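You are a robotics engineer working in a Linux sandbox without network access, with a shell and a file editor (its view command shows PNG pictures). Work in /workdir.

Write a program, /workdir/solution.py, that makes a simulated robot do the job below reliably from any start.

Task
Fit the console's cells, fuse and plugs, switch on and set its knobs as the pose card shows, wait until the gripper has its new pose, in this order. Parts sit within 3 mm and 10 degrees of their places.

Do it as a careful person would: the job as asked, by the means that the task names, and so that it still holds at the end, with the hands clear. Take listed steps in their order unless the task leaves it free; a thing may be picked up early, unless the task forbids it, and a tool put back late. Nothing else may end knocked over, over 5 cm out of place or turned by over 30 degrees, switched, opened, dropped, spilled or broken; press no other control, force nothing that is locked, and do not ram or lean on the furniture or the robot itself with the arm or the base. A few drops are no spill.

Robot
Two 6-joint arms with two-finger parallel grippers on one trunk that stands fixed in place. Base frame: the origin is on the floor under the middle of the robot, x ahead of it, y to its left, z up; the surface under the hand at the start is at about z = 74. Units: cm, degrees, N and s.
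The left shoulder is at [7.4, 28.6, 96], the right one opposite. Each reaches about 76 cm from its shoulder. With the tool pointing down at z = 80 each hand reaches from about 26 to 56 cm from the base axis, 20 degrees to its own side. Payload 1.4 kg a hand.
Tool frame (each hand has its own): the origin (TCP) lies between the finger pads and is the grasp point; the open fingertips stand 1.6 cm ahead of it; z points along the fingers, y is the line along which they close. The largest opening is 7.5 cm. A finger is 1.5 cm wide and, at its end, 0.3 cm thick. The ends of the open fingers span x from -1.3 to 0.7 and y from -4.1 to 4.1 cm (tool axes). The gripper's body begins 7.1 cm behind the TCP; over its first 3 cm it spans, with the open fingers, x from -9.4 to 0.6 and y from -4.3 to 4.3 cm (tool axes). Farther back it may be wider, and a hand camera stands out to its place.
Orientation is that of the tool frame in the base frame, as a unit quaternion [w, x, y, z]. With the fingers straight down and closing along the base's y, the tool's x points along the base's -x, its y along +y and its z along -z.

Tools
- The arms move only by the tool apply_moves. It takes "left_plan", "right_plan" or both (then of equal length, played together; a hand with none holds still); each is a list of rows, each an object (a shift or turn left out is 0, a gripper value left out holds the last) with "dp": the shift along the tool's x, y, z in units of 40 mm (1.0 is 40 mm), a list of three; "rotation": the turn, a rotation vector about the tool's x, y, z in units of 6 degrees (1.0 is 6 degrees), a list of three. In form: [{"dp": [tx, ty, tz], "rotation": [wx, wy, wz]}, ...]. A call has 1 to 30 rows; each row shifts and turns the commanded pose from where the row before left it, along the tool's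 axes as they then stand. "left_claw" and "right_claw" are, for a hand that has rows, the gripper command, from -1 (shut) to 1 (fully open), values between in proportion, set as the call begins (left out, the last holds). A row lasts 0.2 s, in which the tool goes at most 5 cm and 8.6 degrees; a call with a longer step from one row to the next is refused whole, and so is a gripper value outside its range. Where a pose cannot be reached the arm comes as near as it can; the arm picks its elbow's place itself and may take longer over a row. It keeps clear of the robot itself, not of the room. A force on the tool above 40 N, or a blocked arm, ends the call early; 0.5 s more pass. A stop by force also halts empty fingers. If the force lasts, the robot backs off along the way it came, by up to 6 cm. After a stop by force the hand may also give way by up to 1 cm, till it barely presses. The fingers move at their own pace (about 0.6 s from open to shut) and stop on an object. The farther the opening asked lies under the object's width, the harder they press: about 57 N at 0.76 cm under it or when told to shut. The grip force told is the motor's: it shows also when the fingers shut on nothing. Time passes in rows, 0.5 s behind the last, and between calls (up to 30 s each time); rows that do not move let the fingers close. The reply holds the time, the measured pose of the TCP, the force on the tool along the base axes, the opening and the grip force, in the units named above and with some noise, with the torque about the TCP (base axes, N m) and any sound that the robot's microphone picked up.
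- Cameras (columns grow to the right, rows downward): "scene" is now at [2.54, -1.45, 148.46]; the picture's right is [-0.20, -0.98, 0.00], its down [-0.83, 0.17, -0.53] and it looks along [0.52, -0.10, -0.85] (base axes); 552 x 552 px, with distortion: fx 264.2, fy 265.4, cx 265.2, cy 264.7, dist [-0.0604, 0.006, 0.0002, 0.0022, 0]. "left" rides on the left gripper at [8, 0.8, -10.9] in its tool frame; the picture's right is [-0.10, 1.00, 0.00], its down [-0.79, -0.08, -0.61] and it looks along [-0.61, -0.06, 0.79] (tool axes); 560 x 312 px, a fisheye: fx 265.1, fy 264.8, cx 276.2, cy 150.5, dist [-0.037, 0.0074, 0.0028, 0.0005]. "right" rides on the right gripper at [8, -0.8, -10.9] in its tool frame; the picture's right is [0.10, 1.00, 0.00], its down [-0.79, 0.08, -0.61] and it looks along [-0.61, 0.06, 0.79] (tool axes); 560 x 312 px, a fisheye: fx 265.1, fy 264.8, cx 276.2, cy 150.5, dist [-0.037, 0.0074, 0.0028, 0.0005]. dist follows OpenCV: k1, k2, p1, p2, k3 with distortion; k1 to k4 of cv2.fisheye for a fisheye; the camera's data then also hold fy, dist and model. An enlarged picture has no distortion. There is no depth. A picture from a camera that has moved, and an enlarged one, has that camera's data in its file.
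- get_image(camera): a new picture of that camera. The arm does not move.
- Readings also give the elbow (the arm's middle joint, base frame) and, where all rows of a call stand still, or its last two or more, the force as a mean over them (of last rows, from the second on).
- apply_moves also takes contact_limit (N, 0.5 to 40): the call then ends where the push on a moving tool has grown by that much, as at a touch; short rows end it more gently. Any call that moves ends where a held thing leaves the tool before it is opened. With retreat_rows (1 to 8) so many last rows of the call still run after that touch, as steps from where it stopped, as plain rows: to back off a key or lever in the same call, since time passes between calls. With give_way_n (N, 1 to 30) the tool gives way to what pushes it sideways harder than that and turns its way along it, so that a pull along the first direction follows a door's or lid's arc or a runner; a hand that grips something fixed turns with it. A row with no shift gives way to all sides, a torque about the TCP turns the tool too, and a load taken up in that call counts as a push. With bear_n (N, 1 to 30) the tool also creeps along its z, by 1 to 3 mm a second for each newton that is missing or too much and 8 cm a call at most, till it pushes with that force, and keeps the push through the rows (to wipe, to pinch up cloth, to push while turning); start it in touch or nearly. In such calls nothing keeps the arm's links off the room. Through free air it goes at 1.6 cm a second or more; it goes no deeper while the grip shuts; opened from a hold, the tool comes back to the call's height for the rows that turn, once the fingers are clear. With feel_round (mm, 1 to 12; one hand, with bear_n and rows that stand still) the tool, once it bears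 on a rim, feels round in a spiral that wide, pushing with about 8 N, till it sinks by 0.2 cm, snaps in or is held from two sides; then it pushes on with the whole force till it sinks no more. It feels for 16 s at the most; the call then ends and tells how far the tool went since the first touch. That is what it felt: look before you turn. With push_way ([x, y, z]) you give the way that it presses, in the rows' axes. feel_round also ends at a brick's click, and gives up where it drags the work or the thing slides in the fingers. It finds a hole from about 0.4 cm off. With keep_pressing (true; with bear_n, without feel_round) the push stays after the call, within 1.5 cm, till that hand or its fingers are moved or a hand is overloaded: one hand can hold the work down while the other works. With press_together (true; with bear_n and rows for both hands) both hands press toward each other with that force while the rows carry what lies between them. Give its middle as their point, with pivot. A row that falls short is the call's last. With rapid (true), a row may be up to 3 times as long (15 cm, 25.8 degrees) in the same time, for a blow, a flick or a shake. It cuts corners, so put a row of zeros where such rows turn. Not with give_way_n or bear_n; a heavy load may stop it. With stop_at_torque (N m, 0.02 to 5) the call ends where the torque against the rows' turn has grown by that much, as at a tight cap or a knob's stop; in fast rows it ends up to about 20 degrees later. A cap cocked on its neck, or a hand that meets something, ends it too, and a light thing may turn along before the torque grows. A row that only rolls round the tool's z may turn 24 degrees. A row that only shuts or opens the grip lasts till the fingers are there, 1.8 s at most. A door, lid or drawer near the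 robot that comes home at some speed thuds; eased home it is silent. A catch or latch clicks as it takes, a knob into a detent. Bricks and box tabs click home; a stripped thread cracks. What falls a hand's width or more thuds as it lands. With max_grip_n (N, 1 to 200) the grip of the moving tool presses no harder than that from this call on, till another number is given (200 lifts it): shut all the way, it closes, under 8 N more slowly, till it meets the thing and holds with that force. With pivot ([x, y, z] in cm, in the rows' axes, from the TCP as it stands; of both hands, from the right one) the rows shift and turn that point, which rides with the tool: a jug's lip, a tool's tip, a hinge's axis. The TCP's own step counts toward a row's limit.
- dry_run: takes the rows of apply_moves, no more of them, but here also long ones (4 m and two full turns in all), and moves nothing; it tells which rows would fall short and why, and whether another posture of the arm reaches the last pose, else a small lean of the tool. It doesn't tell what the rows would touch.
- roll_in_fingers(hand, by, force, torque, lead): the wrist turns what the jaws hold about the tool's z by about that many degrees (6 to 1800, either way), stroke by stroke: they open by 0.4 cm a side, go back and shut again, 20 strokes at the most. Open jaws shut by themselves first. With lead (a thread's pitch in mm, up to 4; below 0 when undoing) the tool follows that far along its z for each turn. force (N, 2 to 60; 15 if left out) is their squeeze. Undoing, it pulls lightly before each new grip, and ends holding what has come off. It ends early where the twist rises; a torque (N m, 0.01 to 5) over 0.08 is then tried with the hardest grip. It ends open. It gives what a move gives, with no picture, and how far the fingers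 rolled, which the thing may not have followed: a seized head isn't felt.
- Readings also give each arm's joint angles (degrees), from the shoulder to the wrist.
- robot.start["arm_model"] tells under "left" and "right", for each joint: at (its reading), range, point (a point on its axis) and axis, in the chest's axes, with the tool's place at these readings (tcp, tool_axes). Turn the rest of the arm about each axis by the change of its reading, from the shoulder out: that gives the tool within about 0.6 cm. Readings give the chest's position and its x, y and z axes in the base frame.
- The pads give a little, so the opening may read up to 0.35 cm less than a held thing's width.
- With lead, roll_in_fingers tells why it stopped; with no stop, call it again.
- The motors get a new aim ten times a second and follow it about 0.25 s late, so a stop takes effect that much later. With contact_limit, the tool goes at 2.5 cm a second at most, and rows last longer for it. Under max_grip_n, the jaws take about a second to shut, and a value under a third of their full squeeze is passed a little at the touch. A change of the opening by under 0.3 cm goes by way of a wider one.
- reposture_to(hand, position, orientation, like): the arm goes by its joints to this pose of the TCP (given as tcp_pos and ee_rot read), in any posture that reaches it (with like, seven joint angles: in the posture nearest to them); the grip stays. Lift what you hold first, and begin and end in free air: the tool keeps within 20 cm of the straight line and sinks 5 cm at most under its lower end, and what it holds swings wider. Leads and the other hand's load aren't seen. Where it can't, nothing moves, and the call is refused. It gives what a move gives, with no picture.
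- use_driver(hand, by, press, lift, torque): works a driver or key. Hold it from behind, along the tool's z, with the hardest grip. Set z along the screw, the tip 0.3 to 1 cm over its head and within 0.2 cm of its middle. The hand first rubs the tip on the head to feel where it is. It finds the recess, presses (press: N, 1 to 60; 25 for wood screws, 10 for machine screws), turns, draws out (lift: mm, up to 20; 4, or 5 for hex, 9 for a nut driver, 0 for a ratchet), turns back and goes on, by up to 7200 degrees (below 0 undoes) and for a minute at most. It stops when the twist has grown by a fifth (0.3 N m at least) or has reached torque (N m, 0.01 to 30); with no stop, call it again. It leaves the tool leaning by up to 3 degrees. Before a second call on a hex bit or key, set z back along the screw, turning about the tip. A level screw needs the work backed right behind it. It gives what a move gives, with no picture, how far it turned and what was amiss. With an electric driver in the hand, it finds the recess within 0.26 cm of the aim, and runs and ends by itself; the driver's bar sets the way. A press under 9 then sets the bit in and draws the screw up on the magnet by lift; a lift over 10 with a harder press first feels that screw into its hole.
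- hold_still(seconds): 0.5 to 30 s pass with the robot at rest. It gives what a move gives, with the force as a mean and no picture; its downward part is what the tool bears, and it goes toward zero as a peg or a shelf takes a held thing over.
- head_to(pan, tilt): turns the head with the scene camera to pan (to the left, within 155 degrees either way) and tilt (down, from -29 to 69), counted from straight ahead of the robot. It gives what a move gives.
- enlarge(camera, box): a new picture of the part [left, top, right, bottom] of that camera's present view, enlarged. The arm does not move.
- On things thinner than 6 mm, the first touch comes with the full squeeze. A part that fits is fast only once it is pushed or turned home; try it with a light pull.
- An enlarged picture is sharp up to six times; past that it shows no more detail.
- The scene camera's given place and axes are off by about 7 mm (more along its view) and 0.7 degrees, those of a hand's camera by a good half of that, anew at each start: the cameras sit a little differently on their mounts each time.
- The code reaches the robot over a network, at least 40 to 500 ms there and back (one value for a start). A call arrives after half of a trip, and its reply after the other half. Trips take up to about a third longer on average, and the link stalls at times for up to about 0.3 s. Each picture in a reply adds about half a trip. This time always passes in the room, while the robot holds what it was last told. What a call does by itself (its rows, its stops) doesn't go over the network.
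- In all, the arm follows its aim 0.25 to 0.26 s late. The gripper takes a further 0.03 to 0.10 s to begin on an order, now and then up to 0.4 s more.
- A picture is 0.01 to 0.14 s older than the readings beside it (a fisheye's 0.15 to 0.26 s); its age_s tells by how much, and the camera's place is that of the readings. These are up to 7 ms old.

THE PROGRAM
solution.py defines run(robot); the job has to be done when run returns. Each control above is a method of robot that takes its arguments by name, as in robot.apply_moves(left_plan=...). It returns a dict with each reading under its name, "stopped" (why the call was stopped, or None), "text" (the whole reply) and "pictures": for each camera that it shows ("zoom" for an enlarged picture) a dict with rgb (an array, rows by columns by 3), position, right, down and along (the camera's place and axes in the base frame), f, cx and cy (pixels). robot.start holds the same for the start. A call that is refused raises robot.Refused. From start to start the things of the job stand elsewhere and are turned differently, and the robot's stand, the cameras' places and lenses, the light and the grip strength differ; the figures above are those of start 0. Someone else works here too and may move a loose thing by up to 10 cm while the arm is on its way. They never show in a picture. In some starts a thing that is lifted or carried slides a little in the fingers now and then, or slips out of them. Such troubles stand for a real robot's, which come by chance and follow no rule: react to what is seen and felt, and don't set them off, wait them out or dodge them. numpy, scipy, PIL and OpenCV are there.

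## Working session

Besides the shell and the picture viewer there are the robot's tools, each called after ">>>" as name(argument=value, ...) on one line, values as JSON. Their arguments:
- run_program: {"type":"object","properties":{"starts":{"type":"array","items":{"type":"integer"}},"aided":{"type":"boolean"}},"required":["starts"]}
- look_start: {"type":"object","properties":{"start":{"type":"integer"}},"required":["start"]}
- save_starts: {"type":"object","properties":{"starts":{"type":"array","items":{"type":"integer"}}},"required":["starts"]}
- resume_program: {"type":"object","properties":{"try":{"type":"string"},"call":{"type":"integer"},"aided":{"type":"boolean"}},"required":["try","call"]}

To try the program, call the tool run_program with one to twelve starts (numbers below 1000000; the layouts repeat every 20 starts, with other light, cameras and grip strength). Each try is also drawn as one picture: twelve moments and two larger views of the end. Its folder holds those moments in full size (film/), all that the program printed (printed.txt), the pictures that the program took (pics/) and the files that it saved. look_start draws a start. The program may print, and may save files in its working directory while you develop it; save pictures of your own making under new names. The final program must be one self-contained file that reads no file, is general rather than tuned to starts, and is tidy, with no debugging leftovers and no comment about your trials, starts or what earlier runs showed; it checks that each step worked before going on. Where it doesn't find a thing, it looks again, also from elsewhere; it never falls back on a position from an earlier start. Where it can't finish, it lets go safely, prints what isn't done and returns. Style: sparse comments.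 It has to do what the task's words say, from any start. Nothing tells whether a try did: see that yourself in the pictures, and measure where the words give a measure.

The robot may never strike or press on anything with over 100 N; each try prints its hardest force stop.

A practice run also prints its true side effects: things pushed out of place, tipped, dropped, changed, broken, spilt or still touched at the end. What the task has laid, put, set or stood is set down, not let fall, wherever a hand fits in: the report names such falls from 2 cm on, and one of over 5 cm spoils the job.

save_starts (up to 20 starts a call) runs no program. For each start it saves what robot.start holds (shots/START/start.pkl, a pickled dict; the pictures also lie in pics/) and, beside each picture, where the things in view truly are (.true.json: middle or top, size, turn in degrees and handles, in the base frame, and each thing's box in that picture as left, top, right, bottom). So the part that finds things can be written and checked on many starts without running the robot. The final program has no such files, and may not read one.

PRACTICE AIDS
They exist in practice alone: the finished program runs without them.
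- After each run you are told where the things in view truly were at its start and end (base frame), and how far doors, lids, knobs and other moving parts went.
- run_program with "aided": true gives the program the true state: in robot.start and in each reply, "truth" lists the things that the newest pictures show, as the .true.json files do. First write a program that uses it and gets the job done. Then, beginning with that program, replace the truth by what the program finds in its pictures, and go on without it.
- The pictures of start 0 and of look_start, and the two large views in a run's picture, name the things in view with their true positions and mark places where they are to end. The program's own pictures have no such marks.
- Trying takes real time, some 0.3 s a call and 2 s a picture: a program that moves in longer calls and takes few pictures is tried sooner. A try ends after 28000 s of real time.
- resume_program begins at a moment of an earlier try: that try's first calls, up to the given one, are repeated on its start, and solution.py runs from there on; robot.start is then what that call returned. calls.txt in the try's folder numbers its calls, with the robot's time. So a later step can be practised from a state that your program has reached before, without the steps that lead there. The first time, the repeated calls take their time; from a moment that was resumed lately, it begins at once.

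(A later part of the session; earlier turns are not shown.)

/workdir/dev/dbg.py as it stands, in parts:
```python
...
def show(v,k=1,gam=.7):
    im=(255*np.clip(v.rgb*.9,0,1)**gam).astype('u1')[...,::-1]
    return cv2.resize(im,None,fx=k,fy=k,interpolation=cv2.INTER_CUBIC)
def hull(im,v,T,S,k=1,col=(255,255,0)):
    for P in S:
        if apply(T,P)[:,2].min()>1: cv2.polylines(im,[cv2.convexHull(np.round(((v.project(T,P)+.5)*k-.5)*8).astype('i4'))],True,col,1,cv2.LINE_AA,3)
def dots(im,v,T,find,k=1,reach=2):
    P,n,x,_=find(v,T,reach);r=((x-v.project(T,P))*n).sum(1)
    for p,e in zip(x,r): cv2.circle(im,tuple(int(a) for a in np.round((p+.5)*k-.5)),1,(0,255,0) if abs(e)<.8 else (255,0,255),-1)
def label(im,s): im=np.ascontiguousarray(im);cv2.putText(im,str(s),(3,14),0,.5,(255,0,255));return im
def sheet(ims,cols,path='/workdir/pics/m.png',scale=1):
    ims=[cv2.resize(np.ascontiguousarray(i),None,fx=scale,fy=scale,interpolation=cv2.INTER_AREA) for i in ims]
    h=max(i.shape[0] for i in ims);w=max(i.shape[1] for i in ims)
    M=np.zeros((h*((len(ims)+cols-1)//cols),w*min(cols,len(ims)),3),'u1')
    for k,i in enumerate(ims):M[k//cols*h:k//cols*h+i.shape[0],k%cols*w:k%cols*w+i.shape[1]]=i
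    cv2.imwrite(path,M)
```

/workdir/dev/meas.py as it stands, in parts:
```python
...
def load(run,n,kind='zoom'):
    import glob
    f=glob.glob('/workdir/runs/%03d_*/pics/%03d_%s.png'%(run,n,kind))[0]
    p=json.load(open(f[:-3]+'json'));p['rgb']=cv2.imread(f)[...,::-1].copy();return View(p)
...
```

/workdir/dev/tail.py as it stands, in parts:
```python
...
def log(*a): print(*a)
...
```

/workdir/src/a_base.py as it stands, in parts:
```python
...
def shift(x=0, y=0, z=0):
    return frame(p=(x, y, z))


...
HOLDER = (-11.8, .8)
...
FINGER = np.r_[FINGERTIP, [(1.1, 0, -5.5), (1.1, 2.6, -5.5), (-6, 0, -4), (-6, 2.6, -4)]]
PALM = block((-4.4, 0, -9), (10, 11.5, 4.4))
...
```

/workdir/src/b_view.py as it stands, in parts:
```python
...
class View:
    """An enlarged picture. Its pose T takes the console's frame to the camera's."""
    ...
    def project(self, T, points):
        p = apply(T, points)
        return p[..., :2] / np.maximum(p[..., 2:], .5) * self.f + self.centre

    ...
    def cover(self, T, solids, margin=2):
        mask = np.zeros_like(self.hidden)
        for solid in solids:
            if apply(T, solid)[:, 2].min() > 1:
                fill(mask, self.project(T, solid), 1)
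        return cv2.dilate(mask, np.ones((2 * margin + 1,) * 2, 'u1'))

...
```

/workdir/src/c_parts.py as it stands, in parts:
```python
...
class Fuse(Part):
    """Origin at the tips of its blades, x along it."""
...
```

```bash
cd /workdir && grep -v -e nudge runs/015_start8/printed.txt | cut -c1-170 | awk '/inhand/{if(p~/guide|inhand/||p==""){p=$0;next}} {print;p=$0}' | sed -n 11,175p
```

```text
calibrate [-0.1  -0.5  -0.42] [ 0.06  0.01 -0.03] 0.9724137931034482
== pick cell [21.53 -5.93 -2.29] lean 6
  guide [-0.28 -0.29 -3.07] [0.01 0.06 0.25] (336, 0.91)
  guide [-0.14 -0.03 -1.19] [-0.12  0.08 -0.32] (251, 0.89)
  guide [-0.06 -0.01 -0.45] [-0.18  0.24 -0.41] (233, 0.86)
  guide [ 0.14  0.09 -0.15] [-0.43 -0.79 -0.64] (229, 0.84)
  guide [0.07 0.06 0.  ] [-0.52 -1.01 -0.55] (226, 0.84)
width 1.27 52.7
tip in part [-0.08  0.   -0.4 ] want [ 0.    0.   -0.35] [-0.5   1.12  0.42]
   inhand [-0.02  0.04  0.1 ] [-0.2   3.18 -1.08] 63 0.84
  guide [ 0.02  0.12 -3.19] [-0.94 -0.86  0.16] (379, 0.87)
  guide [ 0.08 -0.27 -1.44] [-0.44 -0.42  0.61] (375, 0.8)
  guide [-0.   -0.22 -0.78] [-0.39 -0.36  0.59] (372, 0.79)
  guide [-0.06 -0.08 -0.54] [-0.3  -0.17  0.44] (380, 0.81)
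  guide [0.06 0.06 0.02] [-0.42 -0.47  0.25] (386, 0.81)
entered [ 0.04 -0.09  0.84] [ 0.45  0.51 -0.3 ] F [-2.74  1.52  0.6 ] t 64.6
   inhand [ 0.51 -0.08  0.78] [0.61 8.15 3.14] 38 0.57
    odd [ 0.04  0.36  0.89 -1.31  0.    0.  ]
entered [ 0.07 -0.02  0.7 ] [ 0.02  0.02 -0.44] F [ 2.6  -1.66  1.8 ] t 66.5
   inhand [0.25 0.05 0.33] [-0.43  2.03 -1.12] 25 0.38
press 6 [ 0.07 -0.02  0.56] [-0.08 -0.25 -0.45] F [ 3.57 -1.01  6.65] t 68.8
   inhand [0.18 0.05 0.26] [-0.47  2.66 -1.26] 22 0.34
   >> call 45 apply_moves  ['heard: snap']
press 12 [ 0.08 -0.01  0.08] [-0.17 -0.39 -0.46] F [ 2.8  -1.12 12.62] t 71.4
   inhand [0.19 0.02 0.3 ] [-0.09  3.36 -0.02] 24 0.37
eased [ 0.06 -0.    0.11] [-0.17 -0.44 -0.46] F [-0.13 -0.17  2.44] t 74.4
   inhand [0.19 0.01 0.29] [-0.05  3.36  0.17] 23 0.35
pulled [0.05 0.01 0.12] [-0.19 -0.46 -0.49] F [ 1.11 -0.76 -3.3 ] t 76.8
   inhand [0.18 0.01 0.27] [-0.08  3.11  0.07] 25 0.38
   after [ 0.08 -0.06  0.27] [0.22 5.   2.49] 53 0.39
== pick red plug [ 5.19 10.83 -3.3 ] lean 42
  guide [ 0.38  0.24 -3.45] [-0.1  -0.75 -0.37] (313, 1.0)
  guide [ 0.2   0.14 -1.21] [ 0.18 -0.38 -0.12] (208, 1.0)
  guide [ 0.18 -0.03 -0.69] [-0.96 -1.52  0.24] (270, 0.99)
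  guide [0.03 0.06 0.23] [ 0.08 -0.11  0.4 ] (263, 0.95)
  guide [ 0.06 -0.01  0.04] [0.14 0.33 0.14] (278, 0.96)
width 1.09 53.1
tip in part [0.14 0.01 2.39] want [ 0.22 -0.    2.38] [ 0.22 -0.19 -0.13]
   inhand [-0.12 -0.01  0.  ] [-0.43  0.01 -0.08] 67 1.0
  guide [-0.41 -0.14 -2.05] [ 0.39 -0.11 -0.4 ] (142, 0.88)
    odd [ 0.1  -0.58  1.36 -0.54  0.24  0.  ]
   inhand [0.04 0.01 0.09] [-0.03  3.91 -0.15] 67 1.0
  guide [ 0.16 -0.07 -0.92] [ 0.14 -0.19 -0.45] (137, 0.85)
    odd [-0.13  0.   -0.97  0.44 -0.36  0.  ]
   inhand [ 0.   -0.    0.02] [-0.09  1.02  0.07] 66 1.0
  guide [-0.07  0.02 -0.24] [-0.1   0.36 -0.25] (135, 0.82)
  guide [-0.06  0.02 -0.21] [ 0.01  0.28 -0.3 ] (134, 0.81)
  guide [-0.02  0.01 -0.09] [-0.12  0.18 -0.28] (136, 0.8)
entered [-0.19  0.05  1.05] [0.38 0.49 0.31] F [-2.6   1.23 -1.3 ] t 116.2
   inhand [-0.01  0.   -0.  ] [-0.11  0.04 -0.08] 67 1.0
entered [-0.19  0.01  0.64] [0.37 0.78 0.39] F [-2.33  0.66  2.  ] t 117.9
   inhand [-0.01  0.01  0.01] [0.08 0.93 0.04] 66 1.0
press 6 [-0.19 -0.01  0.5 ] [0.28 0.7  0.37] F [ 2.96 -1.41  5.97] t 121.2
   inhand [-0.    0.01  0.01] [0.29 1.08 0.06] 62 0.93
   >> call 85 apply_moves stopped in row 8 (right hand): the arm was blocked; the commanded pose is now the measured one ['heard: snap', 'stopped in row 8 (right hand): t
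press 12 [-0.17 -0.   -0.05] [0.07 0.5  0.28] F [ 1.22 -0.4  11.99] t 124.8
   inhand [0.03 0.   0.  ] [0.05 0.12 0.14] 54 0.79
eased [-0.16 -0.01 -0.04] [0.02 0.4  0.34] F [-1.95  0.49  1.51] t 127.0
   inhand [0.03 0.01 0.  ] [ 0.3  -0.02  0.28] 52 0.78
pulled [-0.21  0.   -0.04] [0.08 0.53 0.33] F [ 0.16 -0.25 -3.55] t 129.9
   inhand [ 0.02  0.   -0.  ] [-0.08  0.69 -0.11] 53 0.78
    odd [ 0.   -1.31  0.   -0.83  0.    0.  ]
   after [-0.01  0.   -0.03] [-0.16  0.25  0.87] 92 0.84
== pick yellow plug [13.59 10.82 -3.3 ] lean 36
  guide [ 0.06  0.29 -3.76] [-0.38 -0.36  0.02] (304, 0.96)
  guide [-0.15  0.12 -1.72] [-0.13  0.18  0.29] (326, 0.98)
  guide [-0.18  0.02 -0.9 ] [-0.01  0.07  0.4 ] (323, 0.98)
  guide [-0.28  0.1  -0.38] [-1.02 -0.61  0.43] (310, 0.96)
  guide [ 0.16 -0.13 -0.27] [-0.3  -0.32  0.19] (295, 0.96)
  guide [ 0.17 -0.16 -0.21] [-0.64 -0.52  0.24] (296, 0.97)
  guide [-0.03  0.05  0.  ] [-0.46 -0.35  0.19] (303, 0.96)
width 1.09 53.1
tip in part [ 0.18 -0.03  2.38] want [ 0.18 -0.    2.4 ] [-0.79  0.53  0.26]
   inhand [-0.14  0.03  0.  ] [1.54 0.54 0.02] 65 1.0
    odd [0.   0.93 0.   0.   0.   0.  ]
   inhand [ 0.07 -0.    0.1 ] [-0.43  3.03 -0.44] 63 0.97
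  guide [ 0.23 -0.29 -3.14] [-0.82 -1.41 -0.36] (184, 0.95)
  guide [-0.04  0.1  -0.91] [-0.11  0.2  -0.19] (193, 0.91)
  guide [-0.05  0.09 -0.35] [-0.16 -0.02 -0.18] (189, 0.9)
  guide [-0.07 -0.13 -0.23] [-0.21 -0.13  0.04] (188, 0.89)
  guide [ 0.05 -0.15 -0.26] [-0.29 -0.38 -0.04] (186, 0.89)
  guide [ 0.29  0.09 -0.29] [-0.59 -0.78 -0.3 ] (185, 0.89)
    odd [-0.    0.   -0.92  0.54  0.    0.  ]
   inhand [0.16 0.   0.05] [-0.14 -1.72  0.2 ] 59 0.91
  guide [-0.11  0.15  0.19] [-0.27 -0.16 -0.28] (179, 0.88)
  guide [ 0.04 -0.23 -0.04] [-0.62 -0.44 -0.05] (185, 0.89)
  guide [-0.06 -0.06 -0.01] [-0.56 -0.1  -0.16] (190, 0.89)
entered [-0.37  0.14  0.97] [ 0.56  1.19 -0.43] F [ 1.98 -0.17  0.  ] t 181.9
   inhand [0.04 0.01 0.01] [ 0.25 -0.42  0.06] 65 1.0
entered [-0.28  0.01  0.58] [ 0.22  0.78 -0.31] F [ 1.61 -1.36  3.  ] t 183.9
   inhand [0.16 0.   0.05] [ 0.07 -1.53  0.27] 65 0.98
press 6 [-0.22 -0.03  0.51] [ 0.13  0.45 -0.32] F [ 0.03 -0.01  6.67] t 186.8
   inhand [ 0.19 -0.    0.06] [-0.18 -1.73  0.25] 66 1.0
   >> call 137 apply_moves  ['heard: snap']
press 12 [-0.11 -0.   -0.08] [ 0.08  0.03 -0.43] F [ 0.4   0.16 12.36] t 189.8
   inhand [ 0.29 -0.01  0.09] [-0.16 -0.63  0.1 ] 44 0.68
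eased [-0.22  0.01 -0.07] [ 0.15  0.4  -0.41] F [ 2.16 -0.72  1.51] t 193.6
   inhand [ 0.32 -0.01  0.1 ] [-0.18 -0.46  0.08] 51 0.75
pulled [-0.25  0.01 -0.03] [ 0.16  0.5  -0.39] F [ 0.69  0.14 -2.92] t 196.5
   inhand [ 0.36 -0.    0.12] [-0.16  0.49  0.09] 49 0.72
    odd [ 0.   -0.94  0.    0.    0.    0.  ]
   after [-0.   -0.01 -0.02] [-0.25 -1.27  0.1 ] 92 0.83
== pick green plug [ 0.99 10.83 -3.31] lean 27
  guide [ 0.31 -0.19 -3.43] [-0.76 -0.28  0.08] (196, 0.97)
  guide [-0.13 -0.13 -1.54] [-0.19  0.22  0.25] (140, 0.78)
  guide [-0.07  0.01 -0.62] [-0.43 -0.33  0.09] (122, 0.73)
  guide [-0.21  0.09  0.13] [-0.02  0.32  0.11] (112, 0.69)
  guide [ 0.08 -0.07  0.01] [-0.21 -0.12  0.09] (115, 0.72)
width 1.09 52.7
tip in part [ 0.05 -0.02  2.47] want [ 0.11 -0.    2.43] [-0.42  0.32 -0.04]
    odd [0.   0.   0.   1.05 0.   0.  ]
   inhand [-0.03 -0.12  0.  ] [-2.2  -0.05 -0.04] 56 0.8
  guide [-0.25  0.02 -2.37] [ 0.37 -0.24 -0.18] (183, 0.99)
    odd [-0.25  0.13 -0.98 -0.32  0.03  0.  ]
   inhand [0.14 0.04 0.1 ] [ 0.51  0.17 -0.13] 53 0.76
  guide [-0.51  0.45 -0.43] [ 0.54  1.11 -0.47] (174, 0.99)
  guide [-0.16  0.12 -0.44] [ 0.27  0.27 -0.3 ] (162, 1.0)
  guide [ 0.    0.03 -0.07] [ 0.12 -0.22 -0.24] (150, 1.0)
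entered [-0.02 -0.03  0.77] [-0.08  0.43  0.3 ] F [-0.85  0.01  1.3 ] t 229.5
   inhand [-0.22  0.02 -0.18] [ 0.44 -0.6   0.14] 51 0.74
entered [-0.15 -0.03  0.47] [0.31 1.04 0.28] F [-0.77  0.36  4.6 ] t 231.2
   inhand [-0.17  0.02 -0.13] [ 0.38 -0.42  0.21] 48 0.7
press 6 [-0.13 -0.05  0.37] [0.26 0.97 0.29] F [-0.76  0.19  6.65] t 234.0
   inhand [-0.24  0.02 -0.18] [ 0.32 -0.54  0.24] 47 0.69
   >> call 175 apply_moves  ['heard: snap']
press 12 [-0.11 -0.04 -0.11] [0.28 0.95 0.17] F [-0.47  0.39 10.71] t 236.7
   inhand [0.09 0.05 0.09] [0.73 0.02 0.13] 42 0.6
eased [-0.21 -0.02 -0.08] [0.35 1.33 0.16] F [-1.38  0.65  1.01] t 240.2
   inhand [-0.03  0.06 -0.  ] [ 1.18 -0.21  0.02] 41 0.59
pulled [-0.22 -0.03 -0.07] [0.43 1.56 0.22] F [-2.17  0.95 -4.08] t 242.9
   inhand [-0.03  0.05 -0.  ] [ 1.01 -0.2   0.07] 42 0.6
   after [-0.02  0.01 -0.05] [ 1.05 -1.11  0.6 ] 91 0.81
== pick blue plug [ 9.39 10.83 -3.3 ] lean 21
  guide [ 0.39  0.03 -3.66] [-0.59 -0.51  0.22] (178, 0.97)
  guide [ 0.09  0.1  -1.45] [-0.35  0.04  0.44] (166, 0.98)
  guide [ 0.02 -0.09 -0.68] [-0.97 -0.99  0.22] (123, 0.77)
  guide [-0.11  0.03  0.13] [-0.24 -0.02  0.16] (106, 0.69)
  guide [ 0.15 -0.07 -0.19] [-0.36 -0.17  0.06] (114, 0.73)
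  guide [ 0.18 -0.09 -0.15] [-0.46 -0.33  0.1 ] (113, 0.72)
  guide [-0.13  0.16  0.17] [-0.2   0.04  0.06] (109, 0.7)
  guide [-0.05 -0.23 -0.12] [-0.32 -0.18  0.4 ] (112, 0.72)
width 1.07 52.8
tip in part [ 0.03 -0.02  2.74] want [ 0.06 -0.    2.44] [-0.44  0.18 -0.26]
   inhand [ 0.03 -0.23  0.11] [-4.37  0.23  0.18] 73 1.0
  guide [ 0.11 -0.18 -2.48] [ 0.18 -1.04 -0.41] (182, 0.99)
  guide [-0.17  0.11 -0.99] [ 0.41  0.12 -0.02] (156, 1.0)
  guide [ 0.03  0.1  -0.49] [ 0.04 -0.34 -0.09] (150, 1.0)
    odd [-0.03  0.    0.92 -0.6   0.    0.  ]
   inhand [-0.   -0.01 -0.  ] [-0.71  0.44  0.03] 73 0.99
  guide [ 0.22 -0.01 -0.46] [-0.04 -0.78 -0.02] (149, 1.0)
  guide [-0.   -0.13 -0.05] [-0.05 -0.55  0.15] (145, 0.99)
entered [0.06 0.12 0.66] [ 0.17  0.68 -0.12] F [-0.07 -0.35  0.4 ] t 284.2
   inhand [ 0.21 -0.03  0.2 ] [-0.51  0.89  0.  ] 65 0.87
entered [ 0.04 -0.01  0.64] [-0.05  0.35 -0.12] F [1.06 0.06 1.4 ] t 285.9
   inhand [ 0.19 -0.05  0.18] [-1.38  0.68  0.39] 60 0.81
press 6 [ 0.03 -0.02  0.49] [-0.08  0.37 -0.1 ] F [0.41 0.09 6.95] t 288.5
   inhand [ 0.16 -0.06  0.15] [-1.59  0.6   0.28] 55 0.74
   >> call 221 apply_moves  ['heard: snap']
press 12 [ 0.02 -0.03 -0.08] [-0.26 -0.05 -0.22] F [ 1.41 -0.24 11.94] t 291.2
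   inhand [ 0.13 -0.02  0.14] [-0.19  0.29 -0.09] 40 0.56
eased [-0.05 -0.   -0.01] [-0.07  0.27 -0.23] F [ 2.47 -1.23  1.08] t 294.5
   inhand [ 0.13 -0.03  0.14] [-0.28  0.29 -0.16] 46 0.64
pulled [-0.05  0.02 -0.  ] [-0.01  0.25 -0.28] F [ 1.36 -0.77 -3.44] t 297.0
   inhand [ 0.13 -0.02  0.14] [-0.23  0.33 -0.1 ] 42 0.58
   after [ 0.1  -0.01  0.15] [ 0.42  1.79 -0.49] 83 0.74
```

```bash
cd /workdir && cat > dev/t.py <<'E'
from dbg import *
L=pickle.load(open('/workdir/runs/015_start8/log.pkl','rb'))
tags=[(i,l['tag']) for i,l in enumerate(L) if l['side']=='left'];print(tags)
def mk(l):
    v=View(l['pic']);v.T=l['T']
    v.hidden=v.cover(l['mount'],[(FINGER+(0,l['width']/2,0))*(1,s,1) for s in(1,-1)]+[PALM],4);return v
fuse=Fuse(shift(-19.52,-3.98,-3.35));ims=[]
g=[i for i,t in tags if t=='grasp'][0];held=inv(L[g]['pose'])@fuse.T
for i in (g-4,g-1,g,g+1,g+2,len(L)-4,len(L)-2,len(L)-1):
    l=L[i];v=mk(l);T=v.T@fuse.T if i<=g else l['mount']@held if i<len(L)-1 else v.T@shift(*HOLDER,.55)
    im=show(v,4);hull(im,v,T,fuse.solids,4);dots(im,v,T,fuse.edges,4,3);x,y=v.project(T,(0,0,1)).astype(int)
    ims.append(label(im[4*(y-60):4*(y+50),4*(x-55):4*(x+55)],'%d %s'%(i,l['tag'])))
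sheet(ims,4,scale=.8)
E
python3 dev/t.py
```

```text
[(107, 'after'), (108, 'after'), (109, 'pick'), (110, 'pick'), (111, 'pick'), (112, 'pick'), (113, 'grasp'), (114, 'lifted'), (115, 'over'), (116, 'over'), (117, 'over'), (118, 'over'), (119, 'over'), (120, 'over'), (121, 'over'), (122, 'down'), (123, 'down'), (124, 'after')]
```

View /workdir/pics/m.png

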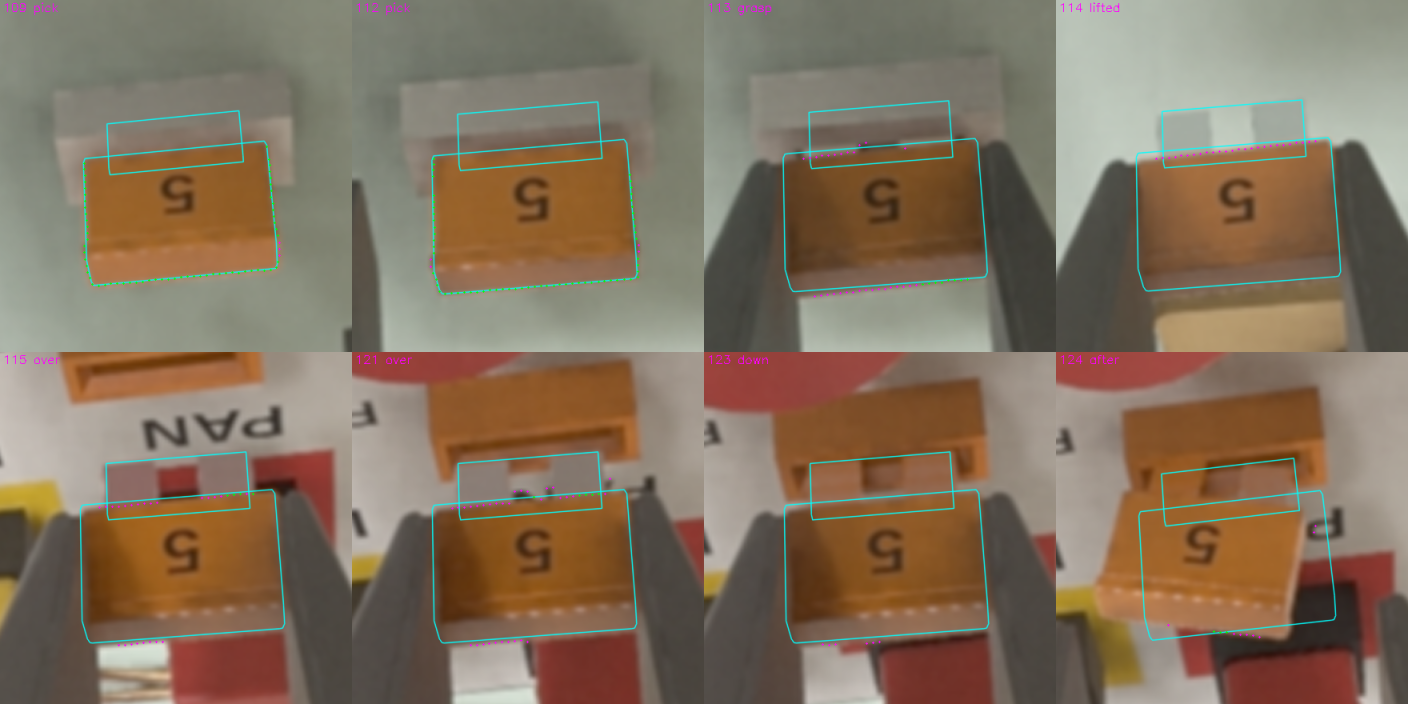

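```bash
cd /workdir && cat > dev/t.py <<'E'
from dbg import *
ims=[]
for r in ('011','012','013','014','015'):
    f=sorted(glob.glob('/workdir/runs/%s_*/pics/*_scene.png'%r))[-1];im=cv2.imread(f)
    ims.append(label(cv2.resize(im[20:330,130:480],None,fx=1.3,fy=1.3,interpolation=cv2.INTER_CUBIC),f[14:]))
D=pickle.load(open('/workdir/runs/006_start0/log.pkl','rb'))
print([(i,e['tag'],e['cam']) for i,e in enumerate(D['log']) if e['cam']=='scene'])
for s in range(20):
    for f in glob.glob('/workdir/shots/%d/pics/*scene*.true.json'%s):
        d=json.load(open(f));d=d if isinstance(d,list) else d.get('things',d)
        print(s,[(t.get('middle'),t.get('size'),[t[k] for k in t if 'turn' in k]) for t in d if 'card' in t['name']])
sheet(ims,3)
E
python3 dev/t.py
```

```text
[(0, 'scene', 'scene'), (1, 'scene', 'scene'), (2, 'scene', 'scene'), (3, 'scene', 'scene')]
0 []
1 []
2 []
3 []
4 []
5 []
6 []
7 []
8 []
9 []
10 []
11 []
12 []
13 []
14 []
15 []
16 []
17 []
18 []
19 []
```

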